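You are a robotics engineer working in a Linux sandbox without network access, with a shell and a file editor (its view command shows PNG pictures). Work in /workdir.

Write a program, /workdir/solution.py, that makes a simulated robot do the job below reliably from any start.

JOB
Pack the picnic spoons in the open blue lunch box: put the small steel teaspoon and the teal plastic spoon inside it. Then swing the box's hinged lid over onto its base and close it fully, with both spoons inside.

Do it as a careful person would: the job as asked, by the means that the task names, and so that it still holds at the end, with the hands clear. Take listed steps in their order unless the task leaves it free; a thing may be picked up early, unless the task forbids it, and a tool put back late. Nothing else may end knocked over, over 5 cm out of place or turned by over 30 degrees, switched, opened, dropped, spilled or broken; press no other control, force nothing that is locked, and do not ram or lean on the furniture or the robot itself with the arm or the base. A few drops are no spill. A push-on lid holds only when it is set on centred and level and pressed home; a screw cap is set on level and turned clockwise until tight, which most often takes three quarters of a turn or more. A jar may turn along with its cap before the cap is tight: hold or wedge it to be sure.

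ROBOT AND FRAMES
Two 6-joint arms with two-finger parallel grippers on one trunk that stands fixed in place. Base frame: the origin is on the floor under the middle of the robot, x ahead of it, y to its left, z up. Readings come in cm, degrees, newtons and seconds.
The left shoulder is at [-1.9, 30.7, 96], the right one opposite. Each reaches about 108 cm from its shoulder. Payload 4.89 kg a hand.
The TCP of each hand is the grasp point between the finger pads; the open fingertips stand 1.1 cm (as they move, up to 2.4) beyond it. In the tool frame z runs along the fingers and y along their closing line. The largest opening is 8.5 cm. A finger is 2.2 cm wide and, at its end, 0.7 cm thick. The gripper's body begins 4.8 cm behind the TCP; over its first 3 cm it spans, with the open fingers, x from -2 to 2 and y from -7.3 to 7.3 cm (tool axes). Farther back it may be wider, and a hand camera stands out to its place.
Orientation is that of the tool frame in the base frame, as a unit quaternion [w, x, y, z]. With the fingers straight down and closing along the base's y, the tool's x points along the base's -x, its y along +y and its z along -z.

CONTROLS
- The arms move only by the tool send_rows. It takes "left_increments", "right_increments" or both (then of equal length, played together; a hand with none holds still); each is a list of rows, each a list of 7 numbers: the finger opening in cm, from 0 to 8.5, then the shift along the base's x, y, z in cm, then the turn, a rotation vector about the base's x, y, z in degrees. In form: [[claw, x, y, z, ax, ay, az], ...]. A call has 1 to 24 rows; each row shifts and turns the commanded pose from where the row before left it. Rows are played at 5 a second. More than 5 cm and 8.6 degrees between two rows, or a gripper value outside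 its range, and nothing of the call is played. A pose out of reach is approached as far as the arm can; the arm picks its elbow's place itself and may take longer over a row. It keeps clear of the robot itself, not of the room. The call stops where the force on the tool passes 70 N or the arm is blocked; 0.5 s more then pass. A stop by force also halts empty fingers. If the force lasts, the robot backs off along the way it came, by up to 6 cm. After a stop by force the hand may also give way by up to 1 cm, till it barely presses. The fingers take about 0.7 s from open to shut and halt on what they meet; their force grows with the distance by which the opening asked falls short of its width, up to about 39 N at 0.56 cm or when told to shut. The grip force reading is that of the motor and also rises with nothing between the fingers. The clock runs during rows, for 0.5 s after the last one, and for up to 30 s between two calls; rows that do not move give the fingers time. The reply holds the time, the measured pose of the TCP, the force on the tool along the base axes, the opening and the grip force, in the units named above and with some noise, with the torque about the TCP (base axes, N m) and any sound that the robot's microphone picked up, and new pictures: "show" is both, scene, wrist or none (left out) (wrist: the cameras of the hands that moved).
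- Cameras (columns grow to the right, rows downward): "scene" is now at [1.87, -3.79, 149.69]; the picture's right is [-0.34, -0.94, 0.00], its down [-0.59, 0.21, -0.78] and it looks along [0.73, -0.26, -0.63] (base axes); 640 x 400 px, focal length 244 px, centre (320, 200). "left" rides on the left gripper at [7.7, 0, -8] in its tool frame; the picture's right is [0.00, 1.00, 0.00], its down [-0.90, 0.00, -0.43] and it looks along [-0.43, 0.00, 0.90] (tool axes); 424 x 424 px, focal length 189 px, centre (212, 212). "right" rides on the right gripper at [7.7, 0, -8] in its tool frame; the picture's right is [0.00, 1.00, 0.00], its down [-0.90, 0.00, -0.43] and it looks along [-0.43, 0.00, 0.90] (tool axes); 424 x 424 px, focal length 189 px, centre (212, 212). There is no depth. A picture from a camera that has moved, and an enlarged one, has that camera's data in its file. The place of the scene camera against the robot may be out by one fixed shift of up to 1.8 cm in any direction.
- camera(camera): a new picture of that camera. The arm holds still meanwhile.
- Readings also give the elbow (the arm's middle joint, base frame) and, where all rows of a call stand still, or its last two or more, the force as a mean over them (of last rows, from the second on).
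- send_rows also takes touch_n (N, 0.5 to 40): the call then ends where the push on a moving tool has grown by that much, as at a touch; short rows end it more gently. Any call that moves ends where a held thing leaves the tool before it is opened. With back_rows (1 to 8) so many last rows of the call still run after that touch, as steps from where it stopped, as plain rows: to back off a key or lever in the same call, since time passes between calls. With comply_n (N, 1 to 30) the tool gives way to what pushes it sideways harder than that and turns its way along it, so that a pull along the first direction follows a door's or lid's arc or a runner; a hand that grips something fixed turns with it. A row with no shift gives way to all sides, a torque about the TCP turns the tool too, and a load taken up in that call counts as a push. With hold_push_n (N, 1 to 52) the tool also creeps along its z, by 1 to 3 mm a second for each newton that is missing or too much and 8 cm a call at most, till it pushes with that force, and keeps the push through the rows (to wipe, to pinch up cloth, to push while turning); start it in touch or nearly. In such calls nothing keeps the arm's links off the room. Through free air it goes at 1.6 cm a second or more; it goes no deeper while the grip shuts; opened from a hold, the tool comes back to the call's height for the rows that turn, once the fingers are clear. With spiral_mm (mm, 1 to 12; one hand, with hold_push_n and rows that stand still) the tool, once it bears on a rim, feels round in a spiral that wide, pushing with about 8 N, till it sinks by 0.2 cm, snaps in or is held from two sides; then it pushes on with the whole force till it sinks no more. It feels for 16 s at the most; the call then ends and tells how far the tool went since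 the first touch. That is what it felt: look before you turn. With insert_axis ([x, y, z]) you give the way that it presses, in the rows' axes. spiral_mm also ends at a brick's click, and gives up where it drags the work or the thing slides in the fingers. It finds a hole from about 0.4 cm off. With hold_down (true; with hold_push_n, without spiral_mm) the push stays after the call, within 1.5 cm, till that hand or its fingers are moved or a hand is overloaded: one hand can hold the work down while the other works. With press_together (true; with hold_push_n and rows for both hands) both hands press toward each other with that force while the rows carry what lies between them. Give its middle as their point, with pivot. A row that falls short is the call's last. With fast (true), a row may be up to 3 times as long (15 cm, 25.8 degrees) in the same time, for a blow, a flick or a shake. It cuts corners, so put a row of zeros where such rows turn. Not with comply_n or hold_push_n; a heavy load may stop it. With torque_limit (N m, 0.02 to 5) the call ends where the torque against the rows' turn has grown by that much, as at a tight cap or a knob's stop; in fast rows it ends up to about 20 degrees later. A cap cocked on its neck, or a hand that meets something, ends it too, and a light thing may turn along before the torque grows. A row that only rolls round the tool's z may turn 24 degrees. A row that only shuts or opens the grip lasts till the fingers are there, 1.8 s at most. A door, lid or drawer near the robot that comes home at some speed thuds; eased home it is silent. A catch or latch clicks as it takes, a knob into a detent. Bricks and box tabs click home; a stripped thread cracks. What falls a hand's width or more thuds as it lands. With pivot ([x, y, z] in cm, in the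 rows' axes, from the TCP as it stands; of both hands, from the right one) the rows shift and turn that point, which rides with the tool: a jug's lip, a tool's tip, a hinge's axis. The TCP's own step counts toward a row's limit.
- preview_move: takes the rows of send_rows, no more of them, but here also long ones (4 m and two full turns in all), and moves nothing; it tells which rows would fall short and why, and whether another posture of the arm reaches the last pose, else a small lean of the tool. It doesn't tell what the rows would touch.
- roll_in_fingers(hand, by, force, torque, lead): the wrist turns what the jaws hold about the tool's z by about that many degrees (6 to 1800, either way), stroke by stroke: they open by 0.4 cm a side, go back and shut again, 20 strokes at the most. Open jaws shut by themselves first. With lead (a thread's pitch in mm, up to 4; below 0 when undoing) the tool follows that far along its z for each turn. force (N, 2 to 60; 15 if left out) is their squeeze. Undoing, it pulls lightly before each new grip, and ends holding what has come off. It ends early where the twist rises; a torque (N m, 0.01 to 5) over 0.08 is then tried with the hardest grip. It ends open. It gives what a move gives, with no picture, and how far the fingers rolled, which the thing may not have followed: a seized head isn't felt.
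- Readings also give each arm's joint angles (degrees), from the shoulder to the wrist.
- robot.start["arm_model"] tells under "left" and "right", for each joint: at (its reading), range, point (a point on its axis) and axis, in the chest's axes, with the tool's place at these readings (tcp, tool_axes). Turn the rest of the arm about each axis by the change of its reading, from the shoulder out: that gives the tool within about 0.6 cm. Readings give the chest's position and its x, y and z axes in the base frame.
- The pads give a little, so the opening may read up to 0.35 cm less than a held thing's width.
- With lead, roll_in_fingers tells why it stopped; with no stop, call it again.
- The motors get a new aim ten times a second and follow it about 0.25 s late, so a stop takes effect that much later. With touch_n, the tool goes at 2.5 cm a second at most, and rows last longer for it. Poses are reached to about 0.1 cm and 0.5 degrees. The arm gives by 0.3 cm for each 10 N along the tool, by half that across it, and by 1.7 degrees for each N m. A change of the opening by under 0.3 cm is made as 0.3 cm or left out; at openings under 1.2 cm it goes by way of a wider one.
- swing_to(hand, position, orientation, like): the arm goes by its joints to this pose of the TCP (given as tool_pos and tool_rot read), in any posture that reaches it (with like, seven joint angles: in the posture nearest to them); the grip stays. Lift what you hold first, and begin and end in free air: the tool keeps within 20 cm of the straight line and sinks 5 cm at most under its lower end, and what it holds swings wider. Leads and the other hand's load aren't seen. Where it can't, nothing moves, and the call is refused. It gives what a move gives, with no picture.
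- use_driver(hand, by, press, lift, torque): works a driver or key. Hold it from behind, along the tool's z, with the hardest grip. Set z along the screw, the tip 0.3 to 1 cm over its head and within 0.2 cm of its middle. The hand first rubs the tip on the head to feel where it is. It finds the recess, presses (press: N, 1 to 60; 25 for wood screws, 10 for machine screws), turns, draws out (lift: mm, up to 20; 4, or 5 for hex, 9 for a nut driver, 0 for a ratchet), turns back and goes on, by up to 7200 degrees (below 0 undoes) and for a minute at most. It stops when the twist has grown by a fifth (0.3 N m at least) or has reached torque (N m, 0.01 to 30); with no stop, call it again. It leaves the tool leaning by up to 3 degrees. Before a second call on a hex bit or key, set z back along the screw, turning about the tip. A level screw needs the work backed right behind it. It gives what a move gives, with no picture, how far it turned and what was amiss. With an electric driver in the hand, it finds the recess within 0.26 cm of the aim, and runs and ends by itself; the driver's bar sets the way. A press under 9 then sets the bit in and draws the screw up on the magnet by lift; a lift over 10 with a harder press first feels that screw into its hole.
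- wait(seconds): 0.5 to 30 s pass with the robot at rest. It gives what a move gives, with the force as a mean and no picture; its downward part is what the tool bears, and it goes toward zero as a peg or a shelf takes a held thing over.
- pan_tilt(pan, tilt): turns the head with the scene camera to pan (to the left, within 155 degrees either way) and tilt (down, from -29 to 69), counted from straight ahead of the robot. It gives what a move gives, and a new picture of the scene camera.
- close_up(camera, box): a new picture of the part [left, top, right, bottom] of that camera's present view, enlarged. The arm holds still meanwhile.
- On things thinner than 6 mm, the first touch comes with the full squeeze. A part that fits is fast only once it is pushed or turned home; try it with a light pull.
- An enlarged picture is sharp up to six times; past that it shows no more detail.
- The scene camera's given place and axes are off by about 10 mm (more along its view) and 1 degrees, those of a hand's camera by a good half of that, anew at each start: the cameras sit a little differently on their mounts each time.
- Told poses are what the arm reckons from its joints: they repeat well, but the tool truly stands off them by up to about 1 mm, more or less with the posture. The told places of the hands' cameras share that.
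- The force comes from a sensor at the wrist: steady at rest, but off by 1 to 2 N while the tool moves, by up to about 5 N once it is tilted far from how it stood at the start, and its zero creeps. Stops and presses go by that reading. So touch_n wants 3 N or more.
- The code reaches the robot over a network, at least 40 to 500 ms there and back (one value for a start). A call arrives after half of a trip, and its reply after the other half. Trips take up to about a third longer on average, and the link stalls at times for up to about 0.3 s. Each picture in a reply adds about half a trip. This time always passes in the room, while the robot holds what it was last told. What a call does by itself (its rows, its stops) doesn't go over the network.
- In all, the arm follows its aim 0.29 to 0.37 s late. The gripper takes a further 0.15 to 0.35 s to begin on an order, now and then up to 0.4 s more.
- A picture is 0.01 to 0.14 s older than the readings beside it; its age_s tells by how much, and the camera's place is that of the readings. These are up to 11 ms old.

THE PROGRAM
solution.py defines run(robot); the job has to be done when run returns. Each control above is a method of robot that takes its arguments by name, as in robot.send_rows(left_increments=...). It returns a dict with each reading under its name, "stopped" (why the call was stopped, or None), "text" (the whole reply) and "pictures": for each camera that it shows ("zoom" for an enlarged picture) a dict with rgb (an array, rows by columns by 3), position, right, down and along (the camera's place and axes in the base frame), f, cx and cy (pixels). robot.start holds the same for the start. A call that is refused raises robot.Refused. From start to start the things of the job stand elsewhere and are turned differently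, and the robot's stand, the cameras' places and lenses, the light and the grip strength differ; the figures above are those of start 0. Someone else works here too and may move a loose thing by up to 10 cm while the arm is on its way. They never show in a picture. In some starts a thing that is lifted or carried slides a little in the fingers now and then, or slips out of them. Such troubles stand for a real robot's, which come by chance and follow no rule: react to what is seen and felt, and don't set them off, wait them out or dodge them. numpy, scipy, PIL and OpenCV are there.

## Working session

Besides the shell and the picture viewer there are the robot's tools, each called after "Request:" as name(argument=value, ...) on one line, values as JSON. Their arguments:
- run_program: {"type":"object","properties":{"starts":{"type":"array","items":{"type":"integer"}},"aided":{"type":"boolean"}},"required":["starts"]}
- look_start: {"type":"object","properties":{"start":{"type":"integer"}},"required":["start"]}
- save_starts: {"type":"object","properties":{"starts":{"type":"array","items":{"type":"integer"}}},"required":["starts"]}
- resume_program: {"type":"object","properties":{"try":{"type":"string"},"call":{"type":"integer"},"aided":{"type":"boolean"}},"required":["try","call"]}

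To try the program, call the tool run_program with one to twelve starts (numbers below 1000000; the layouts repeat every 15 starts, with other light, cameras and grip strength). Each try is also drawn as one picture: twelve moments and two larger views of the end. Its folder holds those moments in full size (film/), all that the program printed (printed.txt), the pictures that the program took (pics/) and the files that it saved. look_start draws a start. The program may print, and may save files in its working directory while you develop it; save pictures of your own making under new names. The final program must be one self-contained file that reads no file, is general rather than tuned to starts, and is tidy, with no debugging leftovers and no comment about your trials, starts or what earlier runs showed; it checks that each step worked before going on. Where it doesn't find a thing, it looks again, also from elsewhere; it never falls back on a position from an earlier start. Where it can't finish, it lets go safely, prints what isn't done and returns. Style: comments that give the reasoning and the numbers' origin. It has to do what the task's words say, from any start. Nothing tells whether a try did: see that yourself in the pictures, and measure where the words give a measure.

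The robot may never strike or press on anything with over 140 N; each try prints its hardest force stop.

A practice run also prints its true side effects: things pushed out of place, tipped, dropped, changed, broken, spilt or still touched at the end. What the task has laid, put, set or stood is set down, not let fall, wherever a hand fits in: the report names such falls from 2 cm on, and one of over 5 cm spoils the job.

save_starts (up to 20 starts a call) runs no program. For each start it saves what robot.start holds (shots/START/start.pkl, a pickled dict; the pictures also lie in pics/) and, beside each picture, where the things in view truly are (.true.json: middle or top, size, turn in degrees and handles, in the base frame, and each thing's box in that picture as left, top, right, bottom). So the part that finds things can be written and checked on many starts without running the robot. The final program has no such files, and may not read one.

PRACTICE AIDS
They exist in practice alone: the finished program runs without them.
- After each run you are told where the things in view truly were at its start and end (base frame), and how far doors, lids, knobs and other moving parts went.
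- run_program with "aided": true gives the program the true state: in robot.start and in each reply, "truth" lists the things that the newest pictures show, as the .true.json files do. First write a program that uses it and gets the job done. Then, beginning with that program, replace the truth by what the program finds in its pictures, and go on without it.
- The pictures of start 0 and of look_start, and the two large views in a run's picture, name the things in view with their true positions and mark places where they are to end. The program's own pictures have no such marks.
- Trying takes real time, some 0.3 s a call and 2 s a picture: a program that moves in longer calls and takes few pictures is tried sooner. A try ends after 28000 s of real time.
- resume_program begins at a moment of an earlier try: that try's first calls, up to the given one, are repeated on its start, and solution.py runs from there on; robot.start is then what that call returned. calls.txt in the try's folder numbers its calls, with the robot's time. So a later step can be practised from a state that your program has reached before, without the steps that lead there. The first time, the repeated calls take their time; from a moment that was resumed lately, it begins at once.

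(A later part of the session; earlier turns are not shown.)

```bash
cd /workdir/dev; cat p0_head.py p1_things.py
```

```text
"""Pack two spoons into the blue lunch box and shut its lid.

The hand cameras find the counter, the box and the spoons. Each spoon is pinched by its
handle, carried low and set down on the floor of the box. A fingertip then swings the lid
over and presses it home. Everything is looked at again just before it is touched, and each
step is checked before the next begins.

Units are cm, degrees and newtons, in the robot's base frame unless said otherwise.
"""
from collections import Counter
from dataclasses import dataclass, replace
from itertools import permutations, product

import cv2
import numpy as np
from scipy import ndimage, optimize, spatial, stats
from scipy.spatial.transform import Rotation

UP = np.array([0.0, 0.0, 1.0])
HANDS = ("left", "right")


class CannotFinish(Exception):
    """The job cannot go on; the message says why."""


class Setback(Exception):
    """A step did not work out; the job goes on from a fresh look."""


def heading(angle):
    """Level unit vector at this angle from the base's x."""
    return np.array([np.cos(np.radians(angle)), np.sin(np.radians(angle)), 0.0])


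def unit(vectors):
    return vectors / np.linalg.norm(vectors, axis=-1, keepdims=True)


def angle_of(vector):
    return np.degrees(np.arctan2(vector[..., 1], vector[..., 0]))


def wrap(angle):
    return (angle + 180) % 360 - 180


def turn(axis, angle):
    return Rotation.from_euler(axis, angle, degrees=True).as_matrix()


# ---------------------------------------------------------------- shapes of the things

# Lunch box, measured from its outline in calibrated pictures and by touch. In the box's own
# frame the origin is under its middle, x runs from the hinge to the catch, y along the hinge.
HINGE = np.array([-7.0, 0.0, 4.4])
RIM_HEIGHT = 4.3
FLOOR_HEIGHT = 0.4
FLOOR_HALF = np.array([5.5, 9.1])   # the flat part of the floor
LID_OPEN = 105.0                    # the lid leans on its stop at this angle
LID_THICK = 3.1
LID_CORNER = 13.3                   # from the hinge to where the lid's top rounds off


def rounded_ring(half_x, half_y, radius, z, middle_x=0.0):
    """Outline of a level rectangle with round corners. Its sides get points too, so that it is
    still drawn right where a part of it lies behind the camera."""
    angle = np.radians(np.concatenate([q + np.linspace(0, 90, 6) for q in (0, 90, 180, 270)]))
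    side_x, side_y = np.repeat([1, -1, -1, 1], 6), np.repeat([1, 1, -1, -1], 6)
    ring = np.stack([middle_x + side_x * (half_x - radius) + radius * np.cos(angle),
                     side_y * (half_y - radius) + radius * np.sin(angle), np.full(24, z)], 1)
    sides = [np.linspace(ring[end - 1], ring[end], 7)[1:-1] for end in (0, 6, 12, 18)]
    return np.vstack([ring, *sides])


# Both halves are convex, so a few rings give their outline from any side.
BASE_SHELL = np.vstack([rounded_ring(6.0, 9.5, 2.5, 0.0), rounded_ring(6.4, 9.9, 2.8, 0.5),
                        rounded_ring(6.9, 10.4, 2.5, RIM_HEIGHT)])
LID_SHELL = np.vstack([rounded_ring(6.9, 10.4, 2.5, 0.0, 7), rounded_ring(6.8, 10.3, 2.7, 2.1, 7),
                       rounded_ring(6.3, 9.8, 2.4, 2.7, 7)])


def past_rim(points):
    """How far points lie outside the rim, seen from above in the frame of the base or the lid."""
    corner = np.abs(points[..., :2]) - [4.3, 7.8]
    return np.linalg.norm(np.maximum(corner, 0), axis=-1) + np.minimum(corner.max(-1), 0) - 2.5


@dataclass
class Box:
    origin: np.ndarray
    yaw: float
    lid: float = LID_OPEN

    def place(self, points):
        """Box frame to base frame."""
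        return np.asarray(points) @ turn("z", self.yaw).T + self.origin

    def local(self, points):
        return (points - self.origin) @ turn("z", self.yaw)

    def on_lid(self, points):
        """Lid frame (origin on the hinge, axes as the box's when it is shut) to base frame."""
        return self.place(np.asarray(points) @ turn("y", -self.lid).T + HINGE)

    def shells(self):
        return np.stack([self.place(BASE_SHELL), self.on_lid(LID_SHELL)])

    def over_floor(self, points):
        """The walls slope, so the floor's rounded border is another centimetre wide."""
        return (np.abs(self.local(points)[..., :2]) < FLOOR_HALF + 1).all(-1)

    def distance(self, points):
        """How far points are from the walls of the base and from the hollow lid."""
        local = self.local(points)
        in_lid = (local - HINGE) @ turn("y", -self.lid) - [7, 0, 0]
        base = np.hypot(past_rim(local), np.maximum(local[..., 2] - RIM_HEIGHT, 0))
        wall, depth = past_rim(in_lid), in_lid[..., 2]
        lid_wall = np.hypot(wall, np.maximum(np.abs(depth - LID_THICK / 2) - LID_THICK / 2, 0))
        lid_top = np.hypot(np.maximum(wall, 0), depth - LID_THICK)
        return np.minimum(base, np.minimum(lid_wall, lid_top)) - 0.2    # the walls' thickness


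@dataclass(frozen=True)
class SpoonKind:
    """Outline of a spoon from above, measured in close pictures."""
    name: str
    length: float
    bowl_length: float
    bowl_width: float
    neck_width: float
    end_width: float

    def width(self, along):
        """At these distances from the middle toward the bowl."""
        half, neck = self.length / 2, self.length / 2 - self.bowl_length
        ahead = (2 * along - half - neck) / self.bowl_length
        return np.maximum(self.bowl_width * np.sqrt((1 - ahead ** 2).clip(0)),
                          np.interp(along, [-half, neck], [self.end_width, self.neck_width]))


STEEL = SpoonKind("steel teaspoon", 14.0, 4.6, 2.9, 0.45, 0.9)
TEAL = SpoonKind("teal spoon", 14.4, 5.0, 3.1, 0.6, 1.15)
SPOON_MID_HEIGHT = 0.7      # both stand about 1.4 cm tall where they lie


@dataclass
class Spoon:
    kind: SpoonKind
    middle: np.ndarray
    yaw: float              # from the handle toward the bowl
    score: float = 0.0
    on_rim: bool = False    # of the box; else it lies flat on the ground
    tilt: float = 0.0       # bowl down

    def laid(self, middle, way, **more):
        return replace(self, middle=middle, yaw=angle_of(way), tilt=-np.degrees(np.arcsin(way[2])),
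                       **more)

    def axes(self):
        return turn("z", self.yaw) @ turn("y", self.tilt)

    def along(self, distances):
        return self.middle + np.multiply.outer(distances, self.axes()[:, 0])

    def ends(self):
        return self.along([-self.kind.length / 2, self.kind.length / 2])

    def spine(self):
        return self.along(np.linspace(-6, 6, 7))


# The kitchen, measured from the counter's top and its front edge.
USUAL_COUNTER_HEIGHT = 90.0     # only the first guess: the pictures, then a touch, correct it
SHELF_FRONT, SHELF_UNDERSIDE = 37.0, 41.0
DISHES_FRONT, DISHES_HEIGHT = 37.0, 5.0
BACK_ROW = 46.0                 # the flask and the shelf's brackets begin this far back
BOTTLE_HEIGHT, BOTTLE_RADIUS = 21.0, 3.2


@dataclass
class Room:
    """What the arms have to keep clear of."""
    edge: np.ndarray
    inward: np.ndarray
    height: float
    box: Box
    bottle: np.ndarray = None

    def depth(self, points):
        """How far points lie behind the counter's front edge."""
        return (points - self.edge) @ self.inward

    def on_counter(self, points):
        """Over the counter's free strip; its edge is known to 0.8 cm."""
        return (self.depth(points) > 0.8) & (self.depth(points) < BACK_ROW)

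    def at_box(self, spoon):
        return spoon.on_rim or self.box.over_floor(spoon.middle)

    def lying_at(self, point):
        """Where the middle of a spoon is that lies flat here, in the box or outside it."""
        ground = self.height + FLOOR_HEIGHT * self.box.over_floor(point)
        return np.append(point[:2], ground + SPOON_MID_HEIGHT)

    def distance(self, points):
        """How far points are from the box, the shelf, the back row and the bottle."""
        depth, above = self.depth(points), points[..., 2] - self.height
        shelf = np.hypot(np.maximum(SHELF_FRONT - depth, 0), np.maximum(SHELF_UNDERSIDE - above, 0))
        nearest = np.minimum(np.minimum(shelf, BACK_ROW + 3 - depth), self.box.distance(points))
        if self.bottle is not None:
            off = points - self.bottle + BOTTLE_RADIUS / 2 * UP
            off[..., 2] = np.maximum(off[..., 2], 0)
            nearest = np.minimum(nearest, np.linalg.norm(off, axis=-1) - BOTTLE_RADIUS)
        return nearest
```

```bash
cd /workdir/dev; cat p3_arm.py; cat trace.py
```

```text
# ---------------------------------------------------------------- the arms

# A pose is [x, y, z, yaw, lean_x, lean_y]: the TCP, the roll of the downward tool about its own
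# axis (0 with the camera toward the robot), and by how many degrees the fingers point along
# the base's x and y. Poses can be blended linearly without passing the last joint's stop.
FINGERS_DOWN = np.diag([-1.0, 1.0, -1.0])

# Lengths from robot.start["arm_model"].
SHOULDERS = {"left": np.array([6.0, 42.0, 96.0]), "right": np.array([6.0, -42.0, 96.0])}
WRIST_OFFSET = {"left": -13.4, "right": 13.4}   # of the wrist, to the left of the arm's plane
UPPER_ARM, FOREARM, WRIST_LINK, TOOL_LENGTH = 42.5, 39.2, 10.0, 24.2
FULL_REACH = 81.0       # shoulder to wrist with the elbow still bent by 15 degrees
FULL_TWIST = 172.0      # the last joint stops at 175 degrees

CAMERA_AT = np.array([7.7, 0.0, -8.0])
CAMERA_AXES = np.array([[0.0, 1.0, 0.0], [-0.902, 0.0, -0.432], [-0.432, 0.0, 0.902]])


def swing(lean):
    """Rotation that tips the downward direction by the lean [x, y]."""
    vectors = np.stack([lean[:, 1], -lean[:, 0], np.zeros(len(lean))], 1)
    return Rotation.from_rotvec(vectors, degrees=True).as_matrix()


def rotation_of(poses):
    flat = np.reshape(poses, (-1, 6))
    rotations = swing(flat[:, 4:]) @ turn("z", flat[:, 3:4]) @ FINGERS_DOWN
    return rotations.reshape(*np.shape(poses)[:-1], 3, 3)


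def arm_plane(hand, wrists):
    """Compass direction of the upright plane in which the arm bends to get its wrist there."""
    out = (wrists - SHOULDERS[hand])[..., :2]
    share = np.clip(WRIST_OFFSET[hand] / np.linalg.norm(out, axis=-1), -1, 1)
    return angle_of(out) - np.degrees(np.arcsin(share))


def pose_of(hand, points, rotations):
    """Poses for TCP points and tool rotations, with the yaw that the last joint can have."""
    shape = np.shape(points)[:-1]
    points, rotations = np.reshape(points, (-1, 3)), np.reshape(rotations, (-1, 3, 3))
    axis = rotations[:, :, 2]
    tilt = np.arccos(np.clip(-axis[:, 2], -1, 1))
    lean = np.degrees(axis[:, :2] / np.sinc(tilt / np.pi)[:, None])
    yaw = angle_of(-(swing(lean).transpose(0, 2, 1) @ rotations)[:, :, 0])
    plane = arm_plane(hand, points - TOOL_LENGTH * axis)
    return np.column_stack([points, plane + wrap(yaw - plane), lean]).reshape(*shape, 6)


def shifted(poses, offsets):
    return poses + np.concatenate([offsets, np.zeros_like(offsets)], -1)


def hand_balls(gap):
    """The gripper as balls [x, y, z, radius] in tool axes: four for the pads, then links, body
    and camera. They follow the stated sizes and the gripper's outline in the pictures."""
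    half = gap / 2
    side = [(half + 0.3, 1.5, 1.0), (half + 0.6, 0.0, 1.1), (half + 0.8, -2.3, 1.8),
            (half + 2.4, -3.8, 1.9), (half / 4 + 4.3, -6.2, 2.2), (4.0, -8.7, 2.5)]
    return np.array([(0, sign * y, z, radius) for y, z, radius in side for sign in (1, -1)]
                    + [(0, 0, z, 4.2) for z in (-8, -12, -16, -20)]
                    + [(8.2, 0, -9.5, 3.0), (5, 0, -12.5, 2.0)])


def lowest_tip(rotations, gap):
    """How far the lowest corner of the fingertips lies below the TCP."""
    up_x, up_y, up_z = np.abs(np.moveaxis(rotations[..., 2, :], -1, 0))
    return 1.1 * up_x + (gap / 2 + 0.7) * up_y + fingertip(gap) * up_z


def arm_at(hand, poses, balls):
    """The arm at these poses, elbow up: the slack in its joints, and the centres and radii of
    balls that cover it (those given in tool axes, then the wrist joints and the forearm).
    The slack is weighed like a clearance: 0.25 cm of reach or 2.5 degrees count as 1 cm."""
    rotations = rotation_of(poses)
    axis = rotations[..., 2]
    wrist = poses[..., :3] - TOOL_LENGTH * axis
    plane = np.radians(arm_plane(hand, wrist))
    left = np.stack([-np.sin(plane), np.cos(plane), np.zeros_like(plane)], -1)
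    link = unit(np.cross(axis, left))
    knuckle = wrist - WRIST_LINK * link
    forearm_end = knuckle - WRIST_OFFSET[hand] * left
    span = forearm_end - SHOULDERS[hand]
    length = np.linalg.norm(span, axis=-1, keepdims=True)
    ahead = (length ** 2 + UPPER_ARM ** 2 - FOREARM ** 2) / (2 * length)
    elbow = (SHOULDERS[hand] + ahead * span / length
             + np.sqrt(np.maximum(UPPER_ARM ** 2 - ahead ** 2, 0)) * np.cross(span / length, left))
    twist = np.degrees(np.arccos(np.clip(-(link * rotations[..., 0]).sum(-1), -1, 1)))
    slack = np.minimum(4 * (FULL_REACH - length[..., 0]), 0.4 * (FULL_TWIST - twist))
    slack = np.where(np.abs(poses[..., 3] - np.degrees(plane)) < 180, slack, -9.0)
    joints = [wrist, (wrist + knuckle) / 2, knuckle, (knuckle + forearm_end) / 2, forearm_end]
    forearm = [forearm_end + share * (elbow - forearm_end) for share in np.arange(1, 7) / 6]
    tool = poses[..., None, :3] + balls[:, :3] @ np.swapaxes(rotations, -1, -2)
    centres = np.concatenate([tool, np.stack(joints + forearm, -2)], -2)
    return slack, centres, np.concatenate([balls[:, 3], [5.5] * 5, [4.5] * 6])


class Arms:
    """The robot's controls in terms of poses, and its hand cameras put right."""

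    def __init__(self, robot):
        self.robot = robot
        self.reading = robot.start
        self.gap = {hand: float(np.clip(robot.start[f"{hand}_finger_gap"], 0, 8.5))
                    for hand in HANDS}
        self.mount = {hand: np.zeros(3) for hand in HANDS}
        self.clicks = 0

    def pose(self, hand):
        w, x, y, z = self.reading[f"{hand}_tool_rot"]
        return pose_of(hand, np.array(self.reading[f"{hand}_tool_pos"], float),
                       Rotation.from_quat([x, y, z, w]).as_matrix())

    def opening(self, hand):
        return self.reading[f"{hand}_finger_gap"]

    def lift_force(self, hand):
        return self.reading[f"{hand}_force"][2]

    def send(self, hand, steps, **options):
        """Play steps [x, y, z, ax, ay, az]. False if something stopped them."""
        rows = [[float(self.gap[hand]), *map(float, step)] for step in steps]
        for first in range(0, len(rows), 24):
            self.reading = self.robot.send_rows(**{f"{hand}_increments": rows[first:first + 24]},
                                                **options)
            self.clicks += "click" in str(self.reading.get("heard", ""))
            if self.reading["stopped"]:
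                return False
        return True

    def follow(self, hand, waypoints, step=4.0, **options):
        """Go through the poses in rows of at most step cm, and 7.5 degrees as the limit is 8.6."""
        poses = [self.pose(hand)]
        for goal in waypoints:
            change = goal - poses[-1]
            rows = max(np.linalg.norm(change[:3]) / step,
                       (abs(change[3]) + np.linalg.norm(change[4:])) / 7.5, 1)
            poses.extend(np.linspace(poses[-1], goal, int(np.ceil(rows)) + 1)[1:])
        poses = np.array(poses)
        rotations = Rotation.from_matrix(rotation_of(poses))
        turns = (rotations[1:] * rotations[:-1].inv()).as_rotvec(degrees=True)
        return self.send(hand, np.hstack([np.diff(poses[:, :3], axis=0), turns]), **options)

    def rise(self, hand, distance, step=2.0, **options):
        """Move straight up, or down for a distance below 0."""
        rows = max(int(np.ceil(abs(distance) / step)), 1)
        return self.send(hand, [[0, 0, distance / rows, 0, 0, 0]] * rows, **options)

    def feel_down(self, hand, distance):
        """Sink slowly until something is touched. True if it was. 4 N is clear of the sensor's
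        noise on the move."""
        return not self.rise(hand, -distance, step=0.3, touch_n=4.0)

    def grip(self, hand, gap):
        if abs(gap - self.gap[hand]) > 0.05:
            self.gap[hand] = gap
            self.send(hand, np.zeros((1, 6)))

    def calibrate(self, hand):
        self.grip(hand, 8.5)
        pose = self.pose(hand)
        picture = self.robot.camera(camera=hand)["pictures"][hand]
        self.mount[hand] = mount_error(picture, pose[:3], rotation_of(pose), 8.5)

    def look(self, hand):
        """A new view from the hand, without what the grippers and the other arm cover."""
        picture = self.robot.camera(camera=hand)["pictures"][hand]
        view = View(picture, rotation_of(self.pose(hand)) @ self.mount[hand], self.opening(hand))
        view.hide(*self.balls(other(hand)))
        return view

    def balls(self, hand):
        return arm_at(hand, self.pose(hand), hand_balls(self.opening(hand)))[1:]


def other(hand):
    return HANDS[1 - HANDS.index(hand)]




# ---- dev tracer
import time as _t, builtins as _b
np.set_printoptions(precision=1, suppress=True, linewidth=200)
_log = open('trace.txt', 'w', buffering=1)
def _p(*a): _b.print(*a, file=_log)
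def print(*a): _b.print(*a); _p('PRINT', *a)
def _s(x):
    if isinstance(x, Spoon): return f'{x.kind.name[:4]}{x.middle} {wrap(x.yaw):.0f} s={x.score:.2f}' + (f' tilt {x.tilt:.0f}' if x.on_rim else '')
    if isinstance(x, Box): return f'box{x.origin} {wrap(x.yaw):.1f} lid {x.lid:.0f}'
    if isinstance(x, Grasp): return f'{x.hand} at{x.at:.1f} f{x.flip} p{x.pitch}'
    if isinstance(x, Move): return f'move {x.cost:.0f} {_s(x.grasp)} r{x.pick_roll},{x.place_roll} {_s(x.place)}'
    if isinstance(x, tuple): return ' '.join(_s(y) for y in x)
    if isinstance(x, (float, np.floating)): return f'{x:.2f}'
    return str(x)
def _fn(name):
    f = globals()[name]
    def g(*a, **k):
        t = _t.process_time(); r = f(*a, **k); _p('   ', name, _s(r), f'{_t.process_time()-t:.1f}s'); return r
    globals()[name] = g
for _n in ('find_spoon', 'find_box', 'mount_error', 'outline_holds', 'find_front_edge', 'find_bottle'): _fn(_n)
def _m(name, ret=False):
    f = getattr(Job, name)
    def g(self, *a, **k):
        if not ret: _p(name, 't', self.arms.reading['time_s']); _J[1] = name
        r = f(self, *a, **k)
        if ret: _p(' ', name, '->', _s(r), _s(self.held) if self.held else '', len(self.packed), f'h={self.room.height:.2f}')
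        return r
    setattr(Job, name, g)
for _n in ('pack', 'pick', 'carry', 'put_in_box', 'put_down', 'set_down', 'swing_lid', 'search', 'view_box', 'bare_counter', 'slide'): _m(_n)
for _n in ('choose_move', 'take_stock', 'press_lid'): _m(_n, True)
import pickle as _pk
_T = {}; _views = open('views.pkl', 'wb'); _look = Arms.look
def _look2(self, hand):
    v = _look(self, hand); p = self.pose(hand); R = rotation_of(p); room = _J[0].room
    _pk.dump(dict(n=_T['n'], hand=hand, pic=dict(_T['pic']), shift=R @ self.mount[hand], gap=self.opening(hand), R=R, tcp=p[:3], step=_J[1], file='', other=self.balls(other(hand)), held=bool(_J[0].held),
        truth={k: [*x[0], *[y for y in x[1:] if y is not None]] for k, x in _T.items() if k not in ('pic', 'n')}, edge=[*room.edge, *room.inward] if room else None), _views); _views.flush()
    return v
Arms.look = _look2
_J = [None, '']; _init = Job.__init__
def _init2(self, robot): _init(self, robot); _J[0] = self
Job.__init__ = _init2
class _Spy:
    def __init__(s, r): s.r = r; s.start = r.start; s.Refused = r.Refused; s.n = 0; s.last = {}
    def __getattr__(s, name):
        def f(**k):
            r = getattr(s.r, name)(**k); s.n += 1
            if name == 'send_rows':
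                h = 'left' if 'left_increments' in k else 'right'
                _p(f'      #{s.n} t{r["time_s"]} {h[0]} n{len(k[h+"_increments"])}', r[h+'_tool_pos'], 'Fz', r[h+'_force'][2], 'gap', r[h+'_finger_gap'], ('STOP ' + r['stopped'][:75]) if r['stopped'] else '', r.get('heard', ''))
            else: _p(f'      #{s.n} {name} {k.get("camera")}')
            for t in r.get('truth', []):
                if t['name'] in ('teaspoon', 'teal plastic spoon', 'lunch box', 'lunch box lid'):
                    v = (t.get('top') or t.get('centre'), t.get('yaw', t.get('now')), t.get('tilt'))
                    key = t['name'] + ('T' if 'top' in t else '')
                    if s.last.get(key) != v: _p('        TRUE', key, *v)
                    s.last[key] = v
                    if _T.get(key) != v: _T[key] = v
            if name == 'camera': _T['pic'] = r['pictures'][k['camera']]; _T['n'] = s.n
            return r
        return f
_run = run
def run(robot): return _run(_Spy(robot))
```

```bash
cd /workdir/dev; cat p4_plan.py
```

```text
# ---------------------------------------------------------------- planning

PICK_GAP = 3.2      # a centimetre to spare on either side of a handle
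RELEASE_GAP = 2.2   # frees the widest handle, yet stays off the wall and the other spoon
HELD_GAP = 0.8
BEST_HOLD = -1.5    # this far behind its middle a spoon's handle is flat, and it nearly balances
LANE = 2.0          # the spoons lie this far to either side of the box's middle
APPROACH = 10.0     # the hand comes down on a spoon from this height
SKIM_HEIGHT = 2.5   # a spoon carried this high passes over the other, yet can hardly bounce
CLEAR_HEIGHT = RIM_HEIGHT + 3.0                     # a rise by this much gets out of the box
HOVER_HEIGHT = RIM_HEIGHT - FLOOR_HEIGHT + 0.7      # over the box's floor: just above its rim
STRIDE_WEIGHTS = [1, 1, 1, 0.15, 0.4, 0.4]          # cm that the hand moves per cm or degree

# Where an idle hand waits, out of the other's way and with its camera on the work.
PARKED = {"left": np.array([45.0, 32.0, 126.0, -35.0, 30.0, -20.0]),
          "right": np.array([45.0, -42.0, 126.0, 30.0, 32.0, 18.0])}


@dataclass
class Grasp:
    """How a hand holds a spoon: at this distance from its middle, with the camera on the side of
    the bowl (flip 180) or the handle (0), and the tool leaning along the spoon by pitch."""
    hand: str
    kind: SpoonKind
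    at: float
    flip: float
    pitch: float

    def style(self):
        return self.hand, self.kind, self.flip

    def pose(self, spoon, roll, gap):
        """The pads astride the handle and the fingertips on the ground; roll leans the tool about
        the spoon's length. They reach twice as far past a leaning spoon, whose height is less
        sure."""
        own = turn("z", self.flip) @ turn("x", roll) @ turn("y", self.pitch) @ FINGERS_DOWN
        rotation = spoon.axes() @ own
        deeper = (lowest_tip(own, gap) - SPOON_MID_HEIGHT * (2 if spoon.on_rim else 1)) / own[2, 2]
        return pose_of(self.hand, spoon.along(self.at) + deeper * rotation[:, 2], rotation)

    def spoon_balls(self):
        """The spoon as balls in tool axes, its middle first. It can tip in the grip, and would then
        drag the light box along by its rim; so its ends also count where they would hang: by 7
        degrees, and 5 more for each cm that it is held off its balance."""
        spoon = Spoon(self.kind, np.zeros(3), 0.0)
        pose = self.pose(spoon, 0.0, HELD_GAP)
        along = np.array([0.0, -6.4, -3.2, 3.0, 5.6, -6.4, 5.6])
        points = spoon.along(along)
        points[5:, 2] -= np.abs(along[5:] - self.at) * np.radians(7 + 5 * abs(self.at - BEST_HOLD))
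        local = (points - pose[:3]) @ rotation_of(pose)
        return np.column_stack([local, [0.7, 0.7, 0.7, 1.3, 1.5, 0.7, 1.5]])

    def balls(self):
        return np.vstack([hand_balls(HELD_GAP), self.spoon_balls()])


@dataclass
class Move:
    """One way to take a spoon to a place in the box or on the counter. The rolls are the tool's
    leans about the spoon's length at either end, and way has the poses from the lift on."""
    cost: float
    grasp: Grasp
    pick_roll: float
    place: Spoon
    place_roll: float
    way: np.ndarray = None


def cost_of(move):
    return move.cost if move else np.inf


def crowding(free):
    """What it costs, in degrees of lean, to come this near to something. The box's place is known
    to 0.6 cm. Nearer than that the hand may graze it, though its balls are a little too fat: that
    is a last resort."""
    return np.where(free > -0.3, 10 * (2.5 - free).clip(0) + 60 * (free < 0.6), np.inf)


def backed_off(pose, height):
    """The pose lifted 2 cm, clear of what lies there, then drawn back along the tool until it
    is this much higher."""
    axis = rotation_of(pose)[:, 2]
    return shifted(pose, 2.0 * UP + (height - 2.0) * axis / axis[2])


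def stride(start, end):
    """Length of a move."""
    return np.linalg.norm((end - start) * STRIDE_WEIGHTS, axis=-1)


def lean_turned(poses, sign):
    """The poses with their lean turned by their yaw: -1 takes it into the axes of the turning
    hand, +1 back into those of the base."""
    lean = (poses[..., 4:5] + 1j * poses[..., 5:]) * np.exp(1j * sign * np.radians(poses[..., 3:4]))
    return np.concatenate([poses[..., :4], lean.real, lean.imag], -1)


def divided(path, cuts):
    """The path with so many more poses spread over each of its legs."""
    return np.vstack([path[0], *(np.linspace(a, b, 2 + int(count))[1:]
                                 for a, b, count in zip(path, path[1:], cuts))])


def scattered_way(ends, cost, spread):
    """A path between two poses: the straight line if that costs little more than its length, else
    by way of the best one or two of many poses around it and above its ends."""
    best, path = cost(*ends), ends
    if best < 1.1 * stride(*ends) + 1:
        return path
    random, count = np.random.default_rng(0), 500
    # Shift and turn get on independently, so that either may come first.
    shares = random.uniform(-0.3, 1.3, (count, 2)).clip(0, 1).repeat(3, 1)
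    vias = (ends[0] + shares * (ends[1] - ends[0])
            + random.random((count, 1)) * spread * random.normal(size=(count, 6)))
    vias[:, 2] = vias[:, 2].clip(ends[:, 2].min())
    vias[:6] = [shifted(end, height * UP) for end in ends for height in (5, 12, 20)]
    out, back = cost(ends[0], vias), cost(vias, ends[1])
    if (out + back).min() < best:
        best, path = (out + back).min(), [ends[0], vias[(out + back).argmin()], ends[1]]
    # Pairs are tried in the order of what they cost at the least.
    bound = out[:, None] + stride(vias[:, None], vias) + back
    for batch, pairs in enumerate(np.argsort(bound, axis=None).reshape(-1, 250)[:60]):
        a, b = np.unravel_index(pairs, bound.shape)
        if bound[a[0], b[0]] >= best or (batch > 3 and np.isfinite(best)):
            break
        total = out[a] + cost(vias[a], vias[b]) + back[b]
        if total.min() < best:
            pair = total.argmin()
            best, path = total[pair], [ends[0], vias[a[pair]], vias[b[pair]], ends[1]]


def eased_way(path, cost):
    """The path cut into about eight legs, whose joints then slide down the slope of its cost."""
    lengths = stride(path[:-1], path[1:]) + 0.1
    path = divided(path, 7 * lengths / lengths.sum())
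    # A joint affects its two legs only, so every other one can be nudged at the same time.
    joints, nudges = np.arange(1, len(path) - 1), np.zeros((2, 7, *path.shape))
    nudges[joints % 2, :6, joints] = 0.02 * np.eye(6) / STRIDE_WEIGHTS

    def moved(x):
        return path + np.pad(x.reshape(-1, 6) / STRIDE_WEIGHTS, ((1, 1), (0, 0)))

    def cost_and_slope(x):
        paths = moved(x) + nudges
        legs = cost(paths[..., :-1, :], paths[..., 1:, :])
        both = (legs[..., :-1] + legs[..., 1:])[joints % 2, :, joints - 1]
        return legs[0, 6].sum(), (both[:, :6] - both[:, 6:]).ravel() / 0.02

    return moved(optimize.minimize(cost_and_slope, np.zeros(6 * len(joints)), jac=True,
                                   method="L-BFGS-B", options={"maxfun": 200, "ftol": 5e-5}).x)


class Planner:
    """Chooses poses and paths that the arm reaches and that keep it clear of the room."""

    def __init__(self, room, spoons):
        self.room = room
        self.spoons = spoons        # those known to lie about, by kind
        self.tried = Counter()      # grasps that failed and slides, so that the next go differs

    def clearance(self, hand, poses, balls, beside=None):
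        """The arm's least distance from its limits, the room and the balls beside it."""
        slack, centres, radii = arm_at(hand, poses, balls)
        free = np.minimum(slack, (self.room.distance(centres) - radii).min(-1))
        # Only the pads and a held spoon may come down to the counter.
        centres, radii = centres[..., radii > 1.6, :], radii[radii > 1.6]
        free = np.minimum(free, (centres[..., 2] - radii).min(-1) - self.room.height)
        if beside is not None:
            apart = spatial.distance.cdist(centres.reshape(-1, 3), beside[0]) - beside[1]
            free = np.minimum(free, (apart.min(1).reshape(centres.shape[:-1]) - radii).min(-1) - 2)
        return free

    def cheapest_roll(self, grasp, spoon, roll_costs, gap, approach):
        """The best lean about the spoon for coming down on it, after its cost."""
        rolls = list(roll_costs)
        poses = [grasp.pose(spoon, roll, gap) for roll in rolls]
        ways = np.array([np.linspace(pose, approach(pose), 4) for pose in poses])
        free = self.clearance(grasp.hand, ways, hand_balls(gap)).min(1)
        cost = list(roll_costs.values()) + crowding(free)
        return cost.min(), rolls[cost.argmin()]

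    def placing(self, grasp, place):
        """Cost and roll for setting the spoon down there. A roll costs little here, as it only
        tips the narrow spoon about its length."""
        return self.cheapest_roll(grasp, place, {roll: abs(roll) / 2 for roll in range(-28, 29, 4)},
                                  RELEASE_GAP, lambda pose: shifted(pose, CLEAR_HEIGHT * UP))

    def lanes(self, kind):
        """The spoon's place in the box, either way round."""
        box = self.room.box
        lane = self.room.lying_at(box.place([LANE if kind is TEAL else -LANE, 0, 0]))
        return [Spoon(kind, lane, box.yaw + side) for side in (90, -90)]

    def hemmed_in(self, spoon, at):
        """Whether the fingers, 2.2 cm wide, would meet the other spoon at this grasp."""
        sweep = spoon.along(at) + np.outer(np.linspace(-0.5, 0.5, 5) * PICK_GAP, spoon.axes()[:, 1])
        along = np.linspace(-7, 7, 29)
        gaps = [spatial.distance.cdist(sweep, lying.along(along)) - kind.width(along) / 2
                for kind, lying in self.spoons.items() if kind is not spoon.kind and lying.score]
        return bool(np.any(np.array(gaps) < 1.2))

    def picks(self, spoon, hands=HANDS):
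        """All ways to pinch the spoon's handle as (cost, grasp, roll), the best first. Upright is
        best: pitched pads meet the thin handle with a corner only, and a roll, which lifts one
        pad, is worse. A leaning spoon has air under it, so there the roll may be thrice as much."""
        roll_costs = {roll * (3 if spoon.on_rim else 1): 3 * abs(roll) for roll in range(-8, 9, 4)}
        found = []
        # Next to the other spoon, or the rim that it leans on, the fingers have to go elsewhere.
        cramped = spoon.on_rim or self.hemmed_in(spoon, BEST_HOLD)
        distances = {at: 5 * abs(at - BEST_HOLD) + 60 * self.hemmed_in(spoon, at)
                     for at in (BEST_HOLD, -3, 0) + (-4.5, -5.8, -6.8, 1.5) * cramped}
        for hand, at, flip, pitch in product(hands, distances, (0, 180), range(-40, 41, 10)):
            grasp = Grasp(hand, spoon.kind, at, flip, pitch)
            cost, roll = self.cheapest_roll(grasp, spoon, roll_costs, PICK_GAP,
                                            lambda pose: backed_off(pose, APPROACH))
            cost += abs(pitch) * (1 + abs(pitch) / 40 + abs(roll) / 8)
            cost += distances[at] + 5 * (not flip)
            if np.isfinite(cost):
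                found.append((cost + 8 * self.tried[grasp.style()], grasp, roll))
        return sorted(found, key=lambda pick: pick[0])

    def pick_cost(self, spoon):
        return min((pick[0] for pick in self.picks(spoon)), default=np.inf)

    def moves(self, spoon, picks, places):
        """The best Move for each style of grasp and each place, the cheapest first; among equals
        that with less turning. No way to the place makes up for over 30 degrees more of lean."""
        best = {}
        for (cost, grasp, roll), (index, place) in product(picks, enumerate(places)):
            known = best.get((grasp.style(), index))
            if cost < min([cost_of(known), *(move.cost + 30 for move in best.values())]):
                more, place_roll = self.placing(grasp, place)
                cost += more + 0.02 * abs(wrap(place.yaw - spoon.yaw))
                if cost < cost_of(known):
                    best[grasp.style(), index] = Move(cost, grasp, roll, place, place_roll)
        return sorted(best.values(), key=cost_of)

    def into_box(self, spoon, hands=HANDS):
        return self.moves(spoon, self.picks(spoon, hands), self.lanes(spoon.kind))

    def relay(self, spoon, spots, spare):
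        """For a spoon that no one grasp gets into the box well: the best Move to one of the spots
        on the counter from which the hand on the box's side does, at the cost of both; or None.
        spare tells how much bare counter there is around points; the fingers want 3.5 cm."""
        def reach(hand, point):
            return np.linalg.norm(point - SHOULDERS[hand])

        # Neighbouring spots take turns with the yaws, which halves the work.
        places = [Spoon(spoon.kind, spot, yaw, 1.0)
                  for index, spot in enumerate(spots[spare(spots) > 3.5])
                  for yaw in range(30 * (index % 2), 360, 60)]
        places = [place for place in places if spare(place.spine()).min() > 3.5]
        taker = min(HANDS, key=lambda hand: reach(hand, self.room.box.origin))
        picks, found, tried = self.picks(spoon)[:4], [], 0
        for place in sorted(places, key=lambda place: max(reach(h, place.middle) for h in HANDS)):
            firsts = self.moves(spoon, picks, [place])
            seconds = firsts and self.into_box(place, [taker])
            if seconds:
                near_edge = 3 * max(10 - self.room.depth(place.middle), 0)
                found.append((firsts[0].cost + seconds[0].cost + near_edge, firsts, seconds))
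            tried += bool(firsts)
            if tried > (40 if found else 150):
                break
        best = None
        for _, firsts, seconds in sorted(found, key=lambda option: option[0])[:3]:
            move = self.safest(spoon, firsts)
            if move:
                move.cost += cost_of(self.safest(move.place, seconds))
                best = min(best, move, key=cost_of)
        return best

    def lifted(self, grasp, pose):
        """The pose that the held spoon is lifted to. On that way it is brought in from the
        counter's edge, or drawn out from under the box's overhanging rim."""
        shifts = np.array([size * heading(angle) for size in (0, 1.5, 3, 5)
                           for angle in range(0, 360, 30)])
        ends = shifted(pose, shifts + SKIM_HEIGHT * UP)
        free = self.clearance(grasp.hand, np.linspace(pose, ends, 4)[1:], grasp.balls())
        cost = (np.linalg.norm(shifts, axis=1) + 2 * (6 - self.room.depth(ends[:, :3])).clip(0)
                + [4, 4, 8] @ (1 - free).clip(0))
        return ends[cost.argmin()]

    def hovering(self, grasp, place, roll):
        """The pose from which the held spoon is lowered to its place."""
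        height = HOVER_HEIGHT if self.room.at_box(place) else SKIM_HEIGHT
        return shifted(grasp.pose(place, roll, HELD_GAP), height * UP)

    def safest(self, spoon, moves):
        """That of the moves which is best once its way is counted in, or None. 6 cm of harmless
        way weigh as much as a degree of lean; even the easiest way into the box then adds 27."""
        best = None
        for move in moves:
            if move.cost + 27 > cost_of(best):
                break
            grasp, idle = move.grasp, other(move.grasp.hand)
            pose = grasp.pose(spoon, move.pick_roll, HELD_GAP)
            start = shifted(pose, CLEAR_HEIGHT * UP) if spoon.on_rim else self.lifted(grasp, pose)
            goal = self.hovering(grasp, move.place, move.place_roll)
            beside = arm_at(idle, PARKED[idle], hand_balls(PICK_GAP))[1:]
            cost, way = self.route(grasp.hand, start, goal, grasp.balls(), beside, grasp)
            best = min(best, replace(move, cost=move.cost + cost / 6, way=way), key=cost_of)
        return best

    def slide(self, spoon, spare):
        """For a spoon that is hard to pinch where it lies: a hand, where along the spoon it
        presses with shut fingers, its pose there, and the shift to a better place; or None."""
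        shifts, here = [], self.pick_cost(spoon)
        for distance, angle in product((5, 8, 12), range(0, 360, 30)):
            shift = distance * heading(self.room.box.yaw + angle)
            sweep = np.linspace(spoon.spine(), spoon.spine() + shift, 7)
            free = self.room.distance(sweep).min(1)
            if (free.min() > min(free[0], 0.7) - 0.3 and spare(sweep[-1]).min() > 3
                    and spare(sweep[4]).min() > 1):
                cost = self.pick_cost(replace(spoon, middle=spoon.middle + shift)) + distance
                shifts += [(cost, shift)] if cost < here - 10 else []

        leans = [(0, 0)] + [size * heading(angle)[:2] for size in (10, 20, 30, 40)
                            for angle in range(0, 360, 30)]
        turns = np.array([[0, 0, 0, yaw, *lean] for lean in leans for yaw in range(0, 360, 45)])
        rotations, best = rotation_of(turns), (np.inf, None)
        # A leaning fingertip bears with its lower edge.
        bearing = np.insert(-(6 * rotations[:, 2, :2]).clip(-1, 1) * [0.8, 0.5], 2, fingertip(0), 1)
        # The flat handle is best. The bowl may lie upside down, and a fingertip slips off a dome.
        for hand, (at, doubt) in product(HANDS, ((-3, 0), (-5, 2), (-1, 2), (1, 8), (4.5, 40))):
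            doubt += 15 * self.tried[spoon.kind, at]
            poses = pose_of(hand, spoon.along(at) - np.einsum("nij,nj->ni", rotations, bearing),
                            rotations)
            raised = shifted(poses, APPROACH * rotations[..., 2] / rotations[:, 2:, 2])
            free = self.clearance(hand, np.linspace(poses, raised, 4), hand_balls(0)).min(0)
            poses, free = poses[free > 0], free[free > 0]
            for cost, shift in sorted(shifts, key=lambda option: option[0])[:6 * bool(len(poses))]:
                way = np.linspace(poses, poses + [*shift, 0, 0, 0], 4)
                least = np.minimum(free, self.clearance(hand, way, hand_balls(0)).min(0))
                costs = cost + doubt + np.linalg.norm(poses[:, 4:], axis=1) + crowding(least)
                if costs.min() < best[0]:
                    best = costs.min(), (hand, at, poses[costs.argmin()], shift)
        return best[1]

    def hazard(self, grasp, poses):
        """The chance that the held spoon comes to a bad end if it slips out at these poses. It
        bounces about half as far as it falls, and may so go over the counter's edge, lodge on the
        box or drop into it. To brush the other spoon or the dishes counts as a bad end, too."""
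        room, balls = self.room, grasp.spoon_balls()[:5]
        points = poses[..., None, :3] + balls[:, :3] @ np.swapaxes(rotation_of(poses), -1, -2)
        depths, heights = room.depth(points), points[..., 2] - room.height - SPOON_MID_HEIGHT
        fall = heights[..., 0].clip(0)
        bounce = 0.7 + 0.5 * fall
        over_edge = np.exp(-depths[..., 0].clip(0) / bounce) + 0.2 * (-depths[..., 0]).clip(0)
        at_box = 0.05 * fall * np.exp(-past_rim(room.box.local(points[..., 0, :])).clip(0) / bounce)
        too_low = ((SKIM_HEIGHT - heights).clip(0) ** 2).sum(-1)
        in_dishes = np.minimum(depths - DISHES_FRONT, DISHES_HEIGHT - heights).max(-1)
        return over_edge + at_box + too_low + (1 + in_dishes / 4).clip(0) ** 2

    def route(self, hand, start, goal, balls, beside, grasp=None):
        """Cost and poses of a way from start to goal. A move costs its length, and more where it
        comes within 3 cm of something or puts the spoon in the grasp at hazard. With a spoon, the
        lean turns along with the hand, which keeps it level."""
        loaded = grasp is not None
        least = min(0.8, self.clearance(hand, np.array([start, goal]), balls, beside).min() - 0.3)

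        def cost(a, b, samples=16, soft=False):
            poses = lean_turned(np.linspace(a, b, samples, axis=-2), loaded)
            free = self.clearance(hand, poses, balls, beside)
            extra = 0.5 * (3 - free).clip(0) ** 3 + (loaded and 40 * self.hazard(grasp, poses))
            too_near = (100 * ((least + 0.3 - free).clip(0) ** 2).sum(-1) if soft
                        else np.where(free.min(-1) > least, 0, np.inf))
            return stride(a, b) * (1 + extra.mean(-1)) + too_near

        ends = lean_turned(np.array([start, goal]), -loaded)
        paths = [scattered_way(ends, cost, [16, 16, 14, 25, 3 if loaded else 12, 12])]
        if loaded:
            paths.append(eased_way(paths[0], lambda a, b: cost(a, b, 5, soft=True)))
        costs = [cost(path[:-1], path[1:]).sum() for path in paths]
        path = paths[np.argmin(costs)]
        return min(costs), lean_turned(divided(path, np.abs(np.diff(path[:, 3])) / 21), loaded)

    def viewpoint(self, hand, points, ranges, near, balls, gap, see_through_box=False):
        """A pose from which the hand's camera looks down on the points, close to the pose near,
        with its cost. Points that are hidden or outside the picture cost most."""
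        middle = points.mean(0)
        outward = heading(angle_of(middle - SHOULDERS[hand]))[:2]
        leftward = np.array([-outward[1], outward[0]])
        leans = [near[4:]] + [ahead * outward + aside * leftward
                              for ahead in (0, 12, 24, 36) for aside in (0, -15, 15, -30, 30)]
        poses = np.array([[0, 0, 0, near[3] + yaw, *lean] for lean in leans
                          for yaw in range(-180, 180, 30) for _ in ranges], float)
        rotations = rotation_of(poses)
        # The free part of the picture is centred 21 degrees above the camera's axis.
        sight = rotations @ unit(np.array([0, -0.38, 1]) @ CAMERA_AXES)
        cameras = middle - sight * np.resize(ranges, len(poses))[:, None]
        poses = pose_of(hand, cameras - rotations @ CAMERA_AT, rotations)
        local = (points - cameras[:, None]) @ rotations @ CAMERA_AXES.T
        across, down = np.moveaxis(local[..., :2] / local[..., 2:], -1, 0)
        seen = past_gripper(across, down, gap) & (np.maximum(abs(across), -down) < 1.05)
        if not see_through_box:
            rays = (points[:, None] + np.arange(0.5, 22, 0.6)[:, None]
                    * unit(cameras[:, None] - points)[:, :, None])
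            seen &= (self.room.box.distance(rays) > 0.15).all(-1)
        cost = (150 * (1 - seen.mean(1)) + 0.3 * np.degrees(np.arccos(-sight[:, 2]))
                + 0.5 * np.linalg.norm((poses - near) * [1, 1, 1, 0.3, 0.5, 0.5], axis=1))
        cost[self.clearance(hand, poses, balls) < 3] = np.inf
        return cost.min(), poses[cost.argmin()]

    def finger_options(self, place, yaws):
        """(cost, hand, rotation) for shut fingers working at this place, leaning only outward."""
        for hand, lean, aside, yaw in product(HANDS, range(0, 41, 8), (0, -40, 40), yaws):
            if lean or not aside:
                toward = heading(angle_of(place - SHOULDERS[hand]) + aside)[:2]
                yield lean + 0.1 * abs(aside), hand, rotation_of([0, 0, 0, yaw, *(lean * toward)])

    def lid_swing(self):
        """Hand and poses that bring a shut finger down behind the lid and swing it over.

        The box weighs so little that only a push along the lid's arc turns the lid and leaves
        the box standing. So a point on the side of the pads, 2 cm above their end, follows the
        circle of the lid's top corner: from 9 degrees behind it to well past the 70 degrees
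        at which the lid's own weight takes over."""
        box, best = self.room.box, (np.inf, None, None)
        angles = np.linspace(box.lid + 9, 52, 11)
        forward = heading(box.yaw)
        for (cost, hand, rotation), aside in product(
                self.finger_options(box.origin, box.yaw + np.arange(0, 360, 90)),
                (0, -3, 3, -6, 6)):
            cost += 2 * abs(aside) + 6 * abs(rotation[:, 1] @ forward)
            if cost >= best[0]:
                continue
            axis = rotation[:, 2]
            to_tcp = -0.4 * axis - 1.1 * unit(forward - (forward @ axis) * axis)
            corners = [replace(box, lid=angle).on_lid([LID_CORNER, aside, LID_THICK])
                       for angle in angles]
            points = np.array([corners[0] - 4.5 * axis, *corners]) + to_tcp
            poses = pose_of(hand, points, np.tile(rotation, (len(points), 1, 1)))
            # The pads are meant to touch; the rest must clear the lid wherever it then is.
            free = min(Planner(replace(self.room, box=replace(box, lid=min(angle, box.lid))), {})
                       .clearance(hand, pose, hand_balls(0)[6:])
                       for pose, angle in zip(poses, [box.lid, *angles]))
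            cost += 12 * max(2.5 - free, 0) + 10 * max(-axis @ forward, 0)
            if free > 0.3 and cost < best[0]:
                best = cost, hand, poses
        if best[1] is None:
            raise CannotFinish("no hand can get behind the lid")
        return best[1:]

    def lid_press(self, nears):
        """Hand and two poses: above the shut lid, and with the shut fingertips on it just behind
        its catch."""
        box = replace(self.room.box, lid=0.0)
        spot, best = box.on_lid([LID_CORNER - 1.6, 0, LID_THICK]), (np.inf, None, None)
        for cost, hand, rotation in self.finger_options(spot, box.yaw + np.arange(0, 360, 90)):
            tcp = spot - fingertip(0) * rotation[:, 2]
            tcp[2] = spot[2] + lowest_tip(rotation, 0)
            pose = pose_of(hand, tcp, rotation)
            free = self.clearance(hand, shifted(np.tile(pose, (3, 1)), np.outer([-1.5, 2, 6], UP)),
                                  hand_balls(0)[6:]).min()
            cost += 12 * max(2.5 - free, 0) + 0.05 * np.linalg.norm(pose - nears[hand])
            if free > 0.3 and cost < best[0]:
                best = cost, hand, [shifted(pose, 6 * UP), pose]
        if best[1] is None:
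            raise CannotFinish("no hand reaches the catch")
        return best[1:]
```

```bash
cd /workdir/dev; cat t12.py; cat ed.py; ls /workdir/runs/027_start118; cat /workdir/runs/027_start118/pics/022_left.json; python - <<'E'
from PIL import Image
import numpy as np
d='/workdir/runs/027_start118/pics/'
ims=[np.array(Image.open(d+f).convert('RGB').crop((110,0,330,260)).resize((440,520),Image.BICUBIC)) for f in ('022_left.png','142_left.png','152_left.png','187_right.png')]
Image.fromarray(np.hstack(ims)).save('/workdir/dev/z118.png')
E
```

```text
# evaluate the spoon detector on logged views
from ds import *
from multiprocessing import Pool
np.set_printoptions(precision=1,suppress=True)
def room_of(r):
    e=r['edge']; return S.Room(np.array(e[:3]),np.array(e[3:6]),91.0,true_box(r))
def visible(v,box,sp):
    pts=sp.along(np.linspace(-6.5,6.5,7)); rays=pts[:,None]+np.arange(0.8,24,0.4)[:,None]*S.unit(v.position-pts)[:,None]
    return (v.sees(pts)&(box.distance(rays)>0).all(1)).mean()
def tspoon(r,kind):
    t=r['truth'].get('teaspoon' if kind is S.STEEL else 'teal plastic spoon')
    if t is None: return None
    sp=S.Spoon(kind,np.array(t[:3]),t[3]); return sp
def pick(pattern,every=1):
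    D=[];seen=set()
    for r in load(pattern):
        sp=tspoon(r,S.STEEL)
        if r['held'] or r['edge'] is None or sp is None or true_box(r) is None or true_box(r).lid<90 or r['tcp'][0]<47: continue
        key=(r['run'],r['hand'],*np.round(r['tcp']/5),*np.round(sp.middle/2))
        if key not in seen: seen.add(key); D.append(r)
    return D[::every]
def ev(i):
    r=D[i]; v=view(r); room=room_of(r); sp=tspoon(r,KIND); out=[]
    if sp is None: return out
    dist=np.linalg.norm(sp.middle-v.position); vis=visible(v,room.box,sp)
    if vis>0.8 and dist<55:
        f=S.find_spoon(v,KIND,sp.middle,3,room)
        cat='lean' if sp.middle[2]>92.9 else 'in' if room.box.over_floor(sp.middle) else 'by' if room.box.distance(sp.spine()+[0,0,8]).min()<4 else 'out'
        out.append((cat,round(f.score,2),r['run'][4:],r['n'],round(dist),f.middle-sp.middle,round(S.wrap(f.yaw-sp.yaw)),round(f.tilt)))
    if FALSE:
        c=v.at_height(v.centre-[0,70],91.7)
        f=S.find_spoon(v,KIND,c,20,room,not_at=list(sp.along([-6,0,6])))
        out.append(('F',round(f.score,2),r['run'][4:],r['n'],round(np.linalg.norm(f.middle-v.position)),f.middle[:2],room.box.local(f.middle)[:2],round(f.tilt)))
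    return out
if __name__=='__main__':
    D=[r for p in sys.argv[1].split(',') for r in pick(p,int(sys.argv[2]))]; FALSE='F' in sys.argv; KIND=S.TEAL if 'teal' in sys.argv else S.STEEL
    S.cv2.setNumThreads(1); print(len(D))
    with Pool(2) as p: R=[x for o in p.map(ev,range(len(D))) for x in o]
    for cat in ('out','in','by','lean','F'):
        X=sorted((x for x in R if x[0]==cat),key=lambda x:x[1]*(-1 if cat=='F' else 1))
        if X: print(cat,len(X),'median',np.median([x[1] for x in X]),'wrongly tilted',sum(x[-1]!=0 for x in X) if cat not in('lean','F') else '')
        for x in X[:(8 if cat in('lean','F','by') else 4)]: print('  ',*x[1:])
def sub(f,a,b,n=1):
    s=open(f).read(); assert s.count(a)>=1,(f,a)
    if n==1: assert s.count(a)==1,(f,a,s.count(a))
    open(f,'w').write(s.replace(a,b))
def between(f,a,b,new):
    s=open(f).read(); i=s.index(a); j=s.index(b,i); open(f,'w').write(s[:i]+new+s[j:])
P0,P1,P2,P3,P4,P5='p0_head.py','p1_things.py','p2_vision.py','p3_arm.py','p4_plan.py','p5_job.py'
calls.txt
film
film.png
pics
printed.txt
solution.py
{"position": [58.64, 13.0, 113.79], "right": [-0.9944, 0.106, -0.0011], "down": [0.0953, 0.8984, 0.4287], "along": [0.0464, 0.4262, -0.9035], "f": 189.3, "cx": 212.0, "cy": 212.0, "age_s": 0.098}
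```

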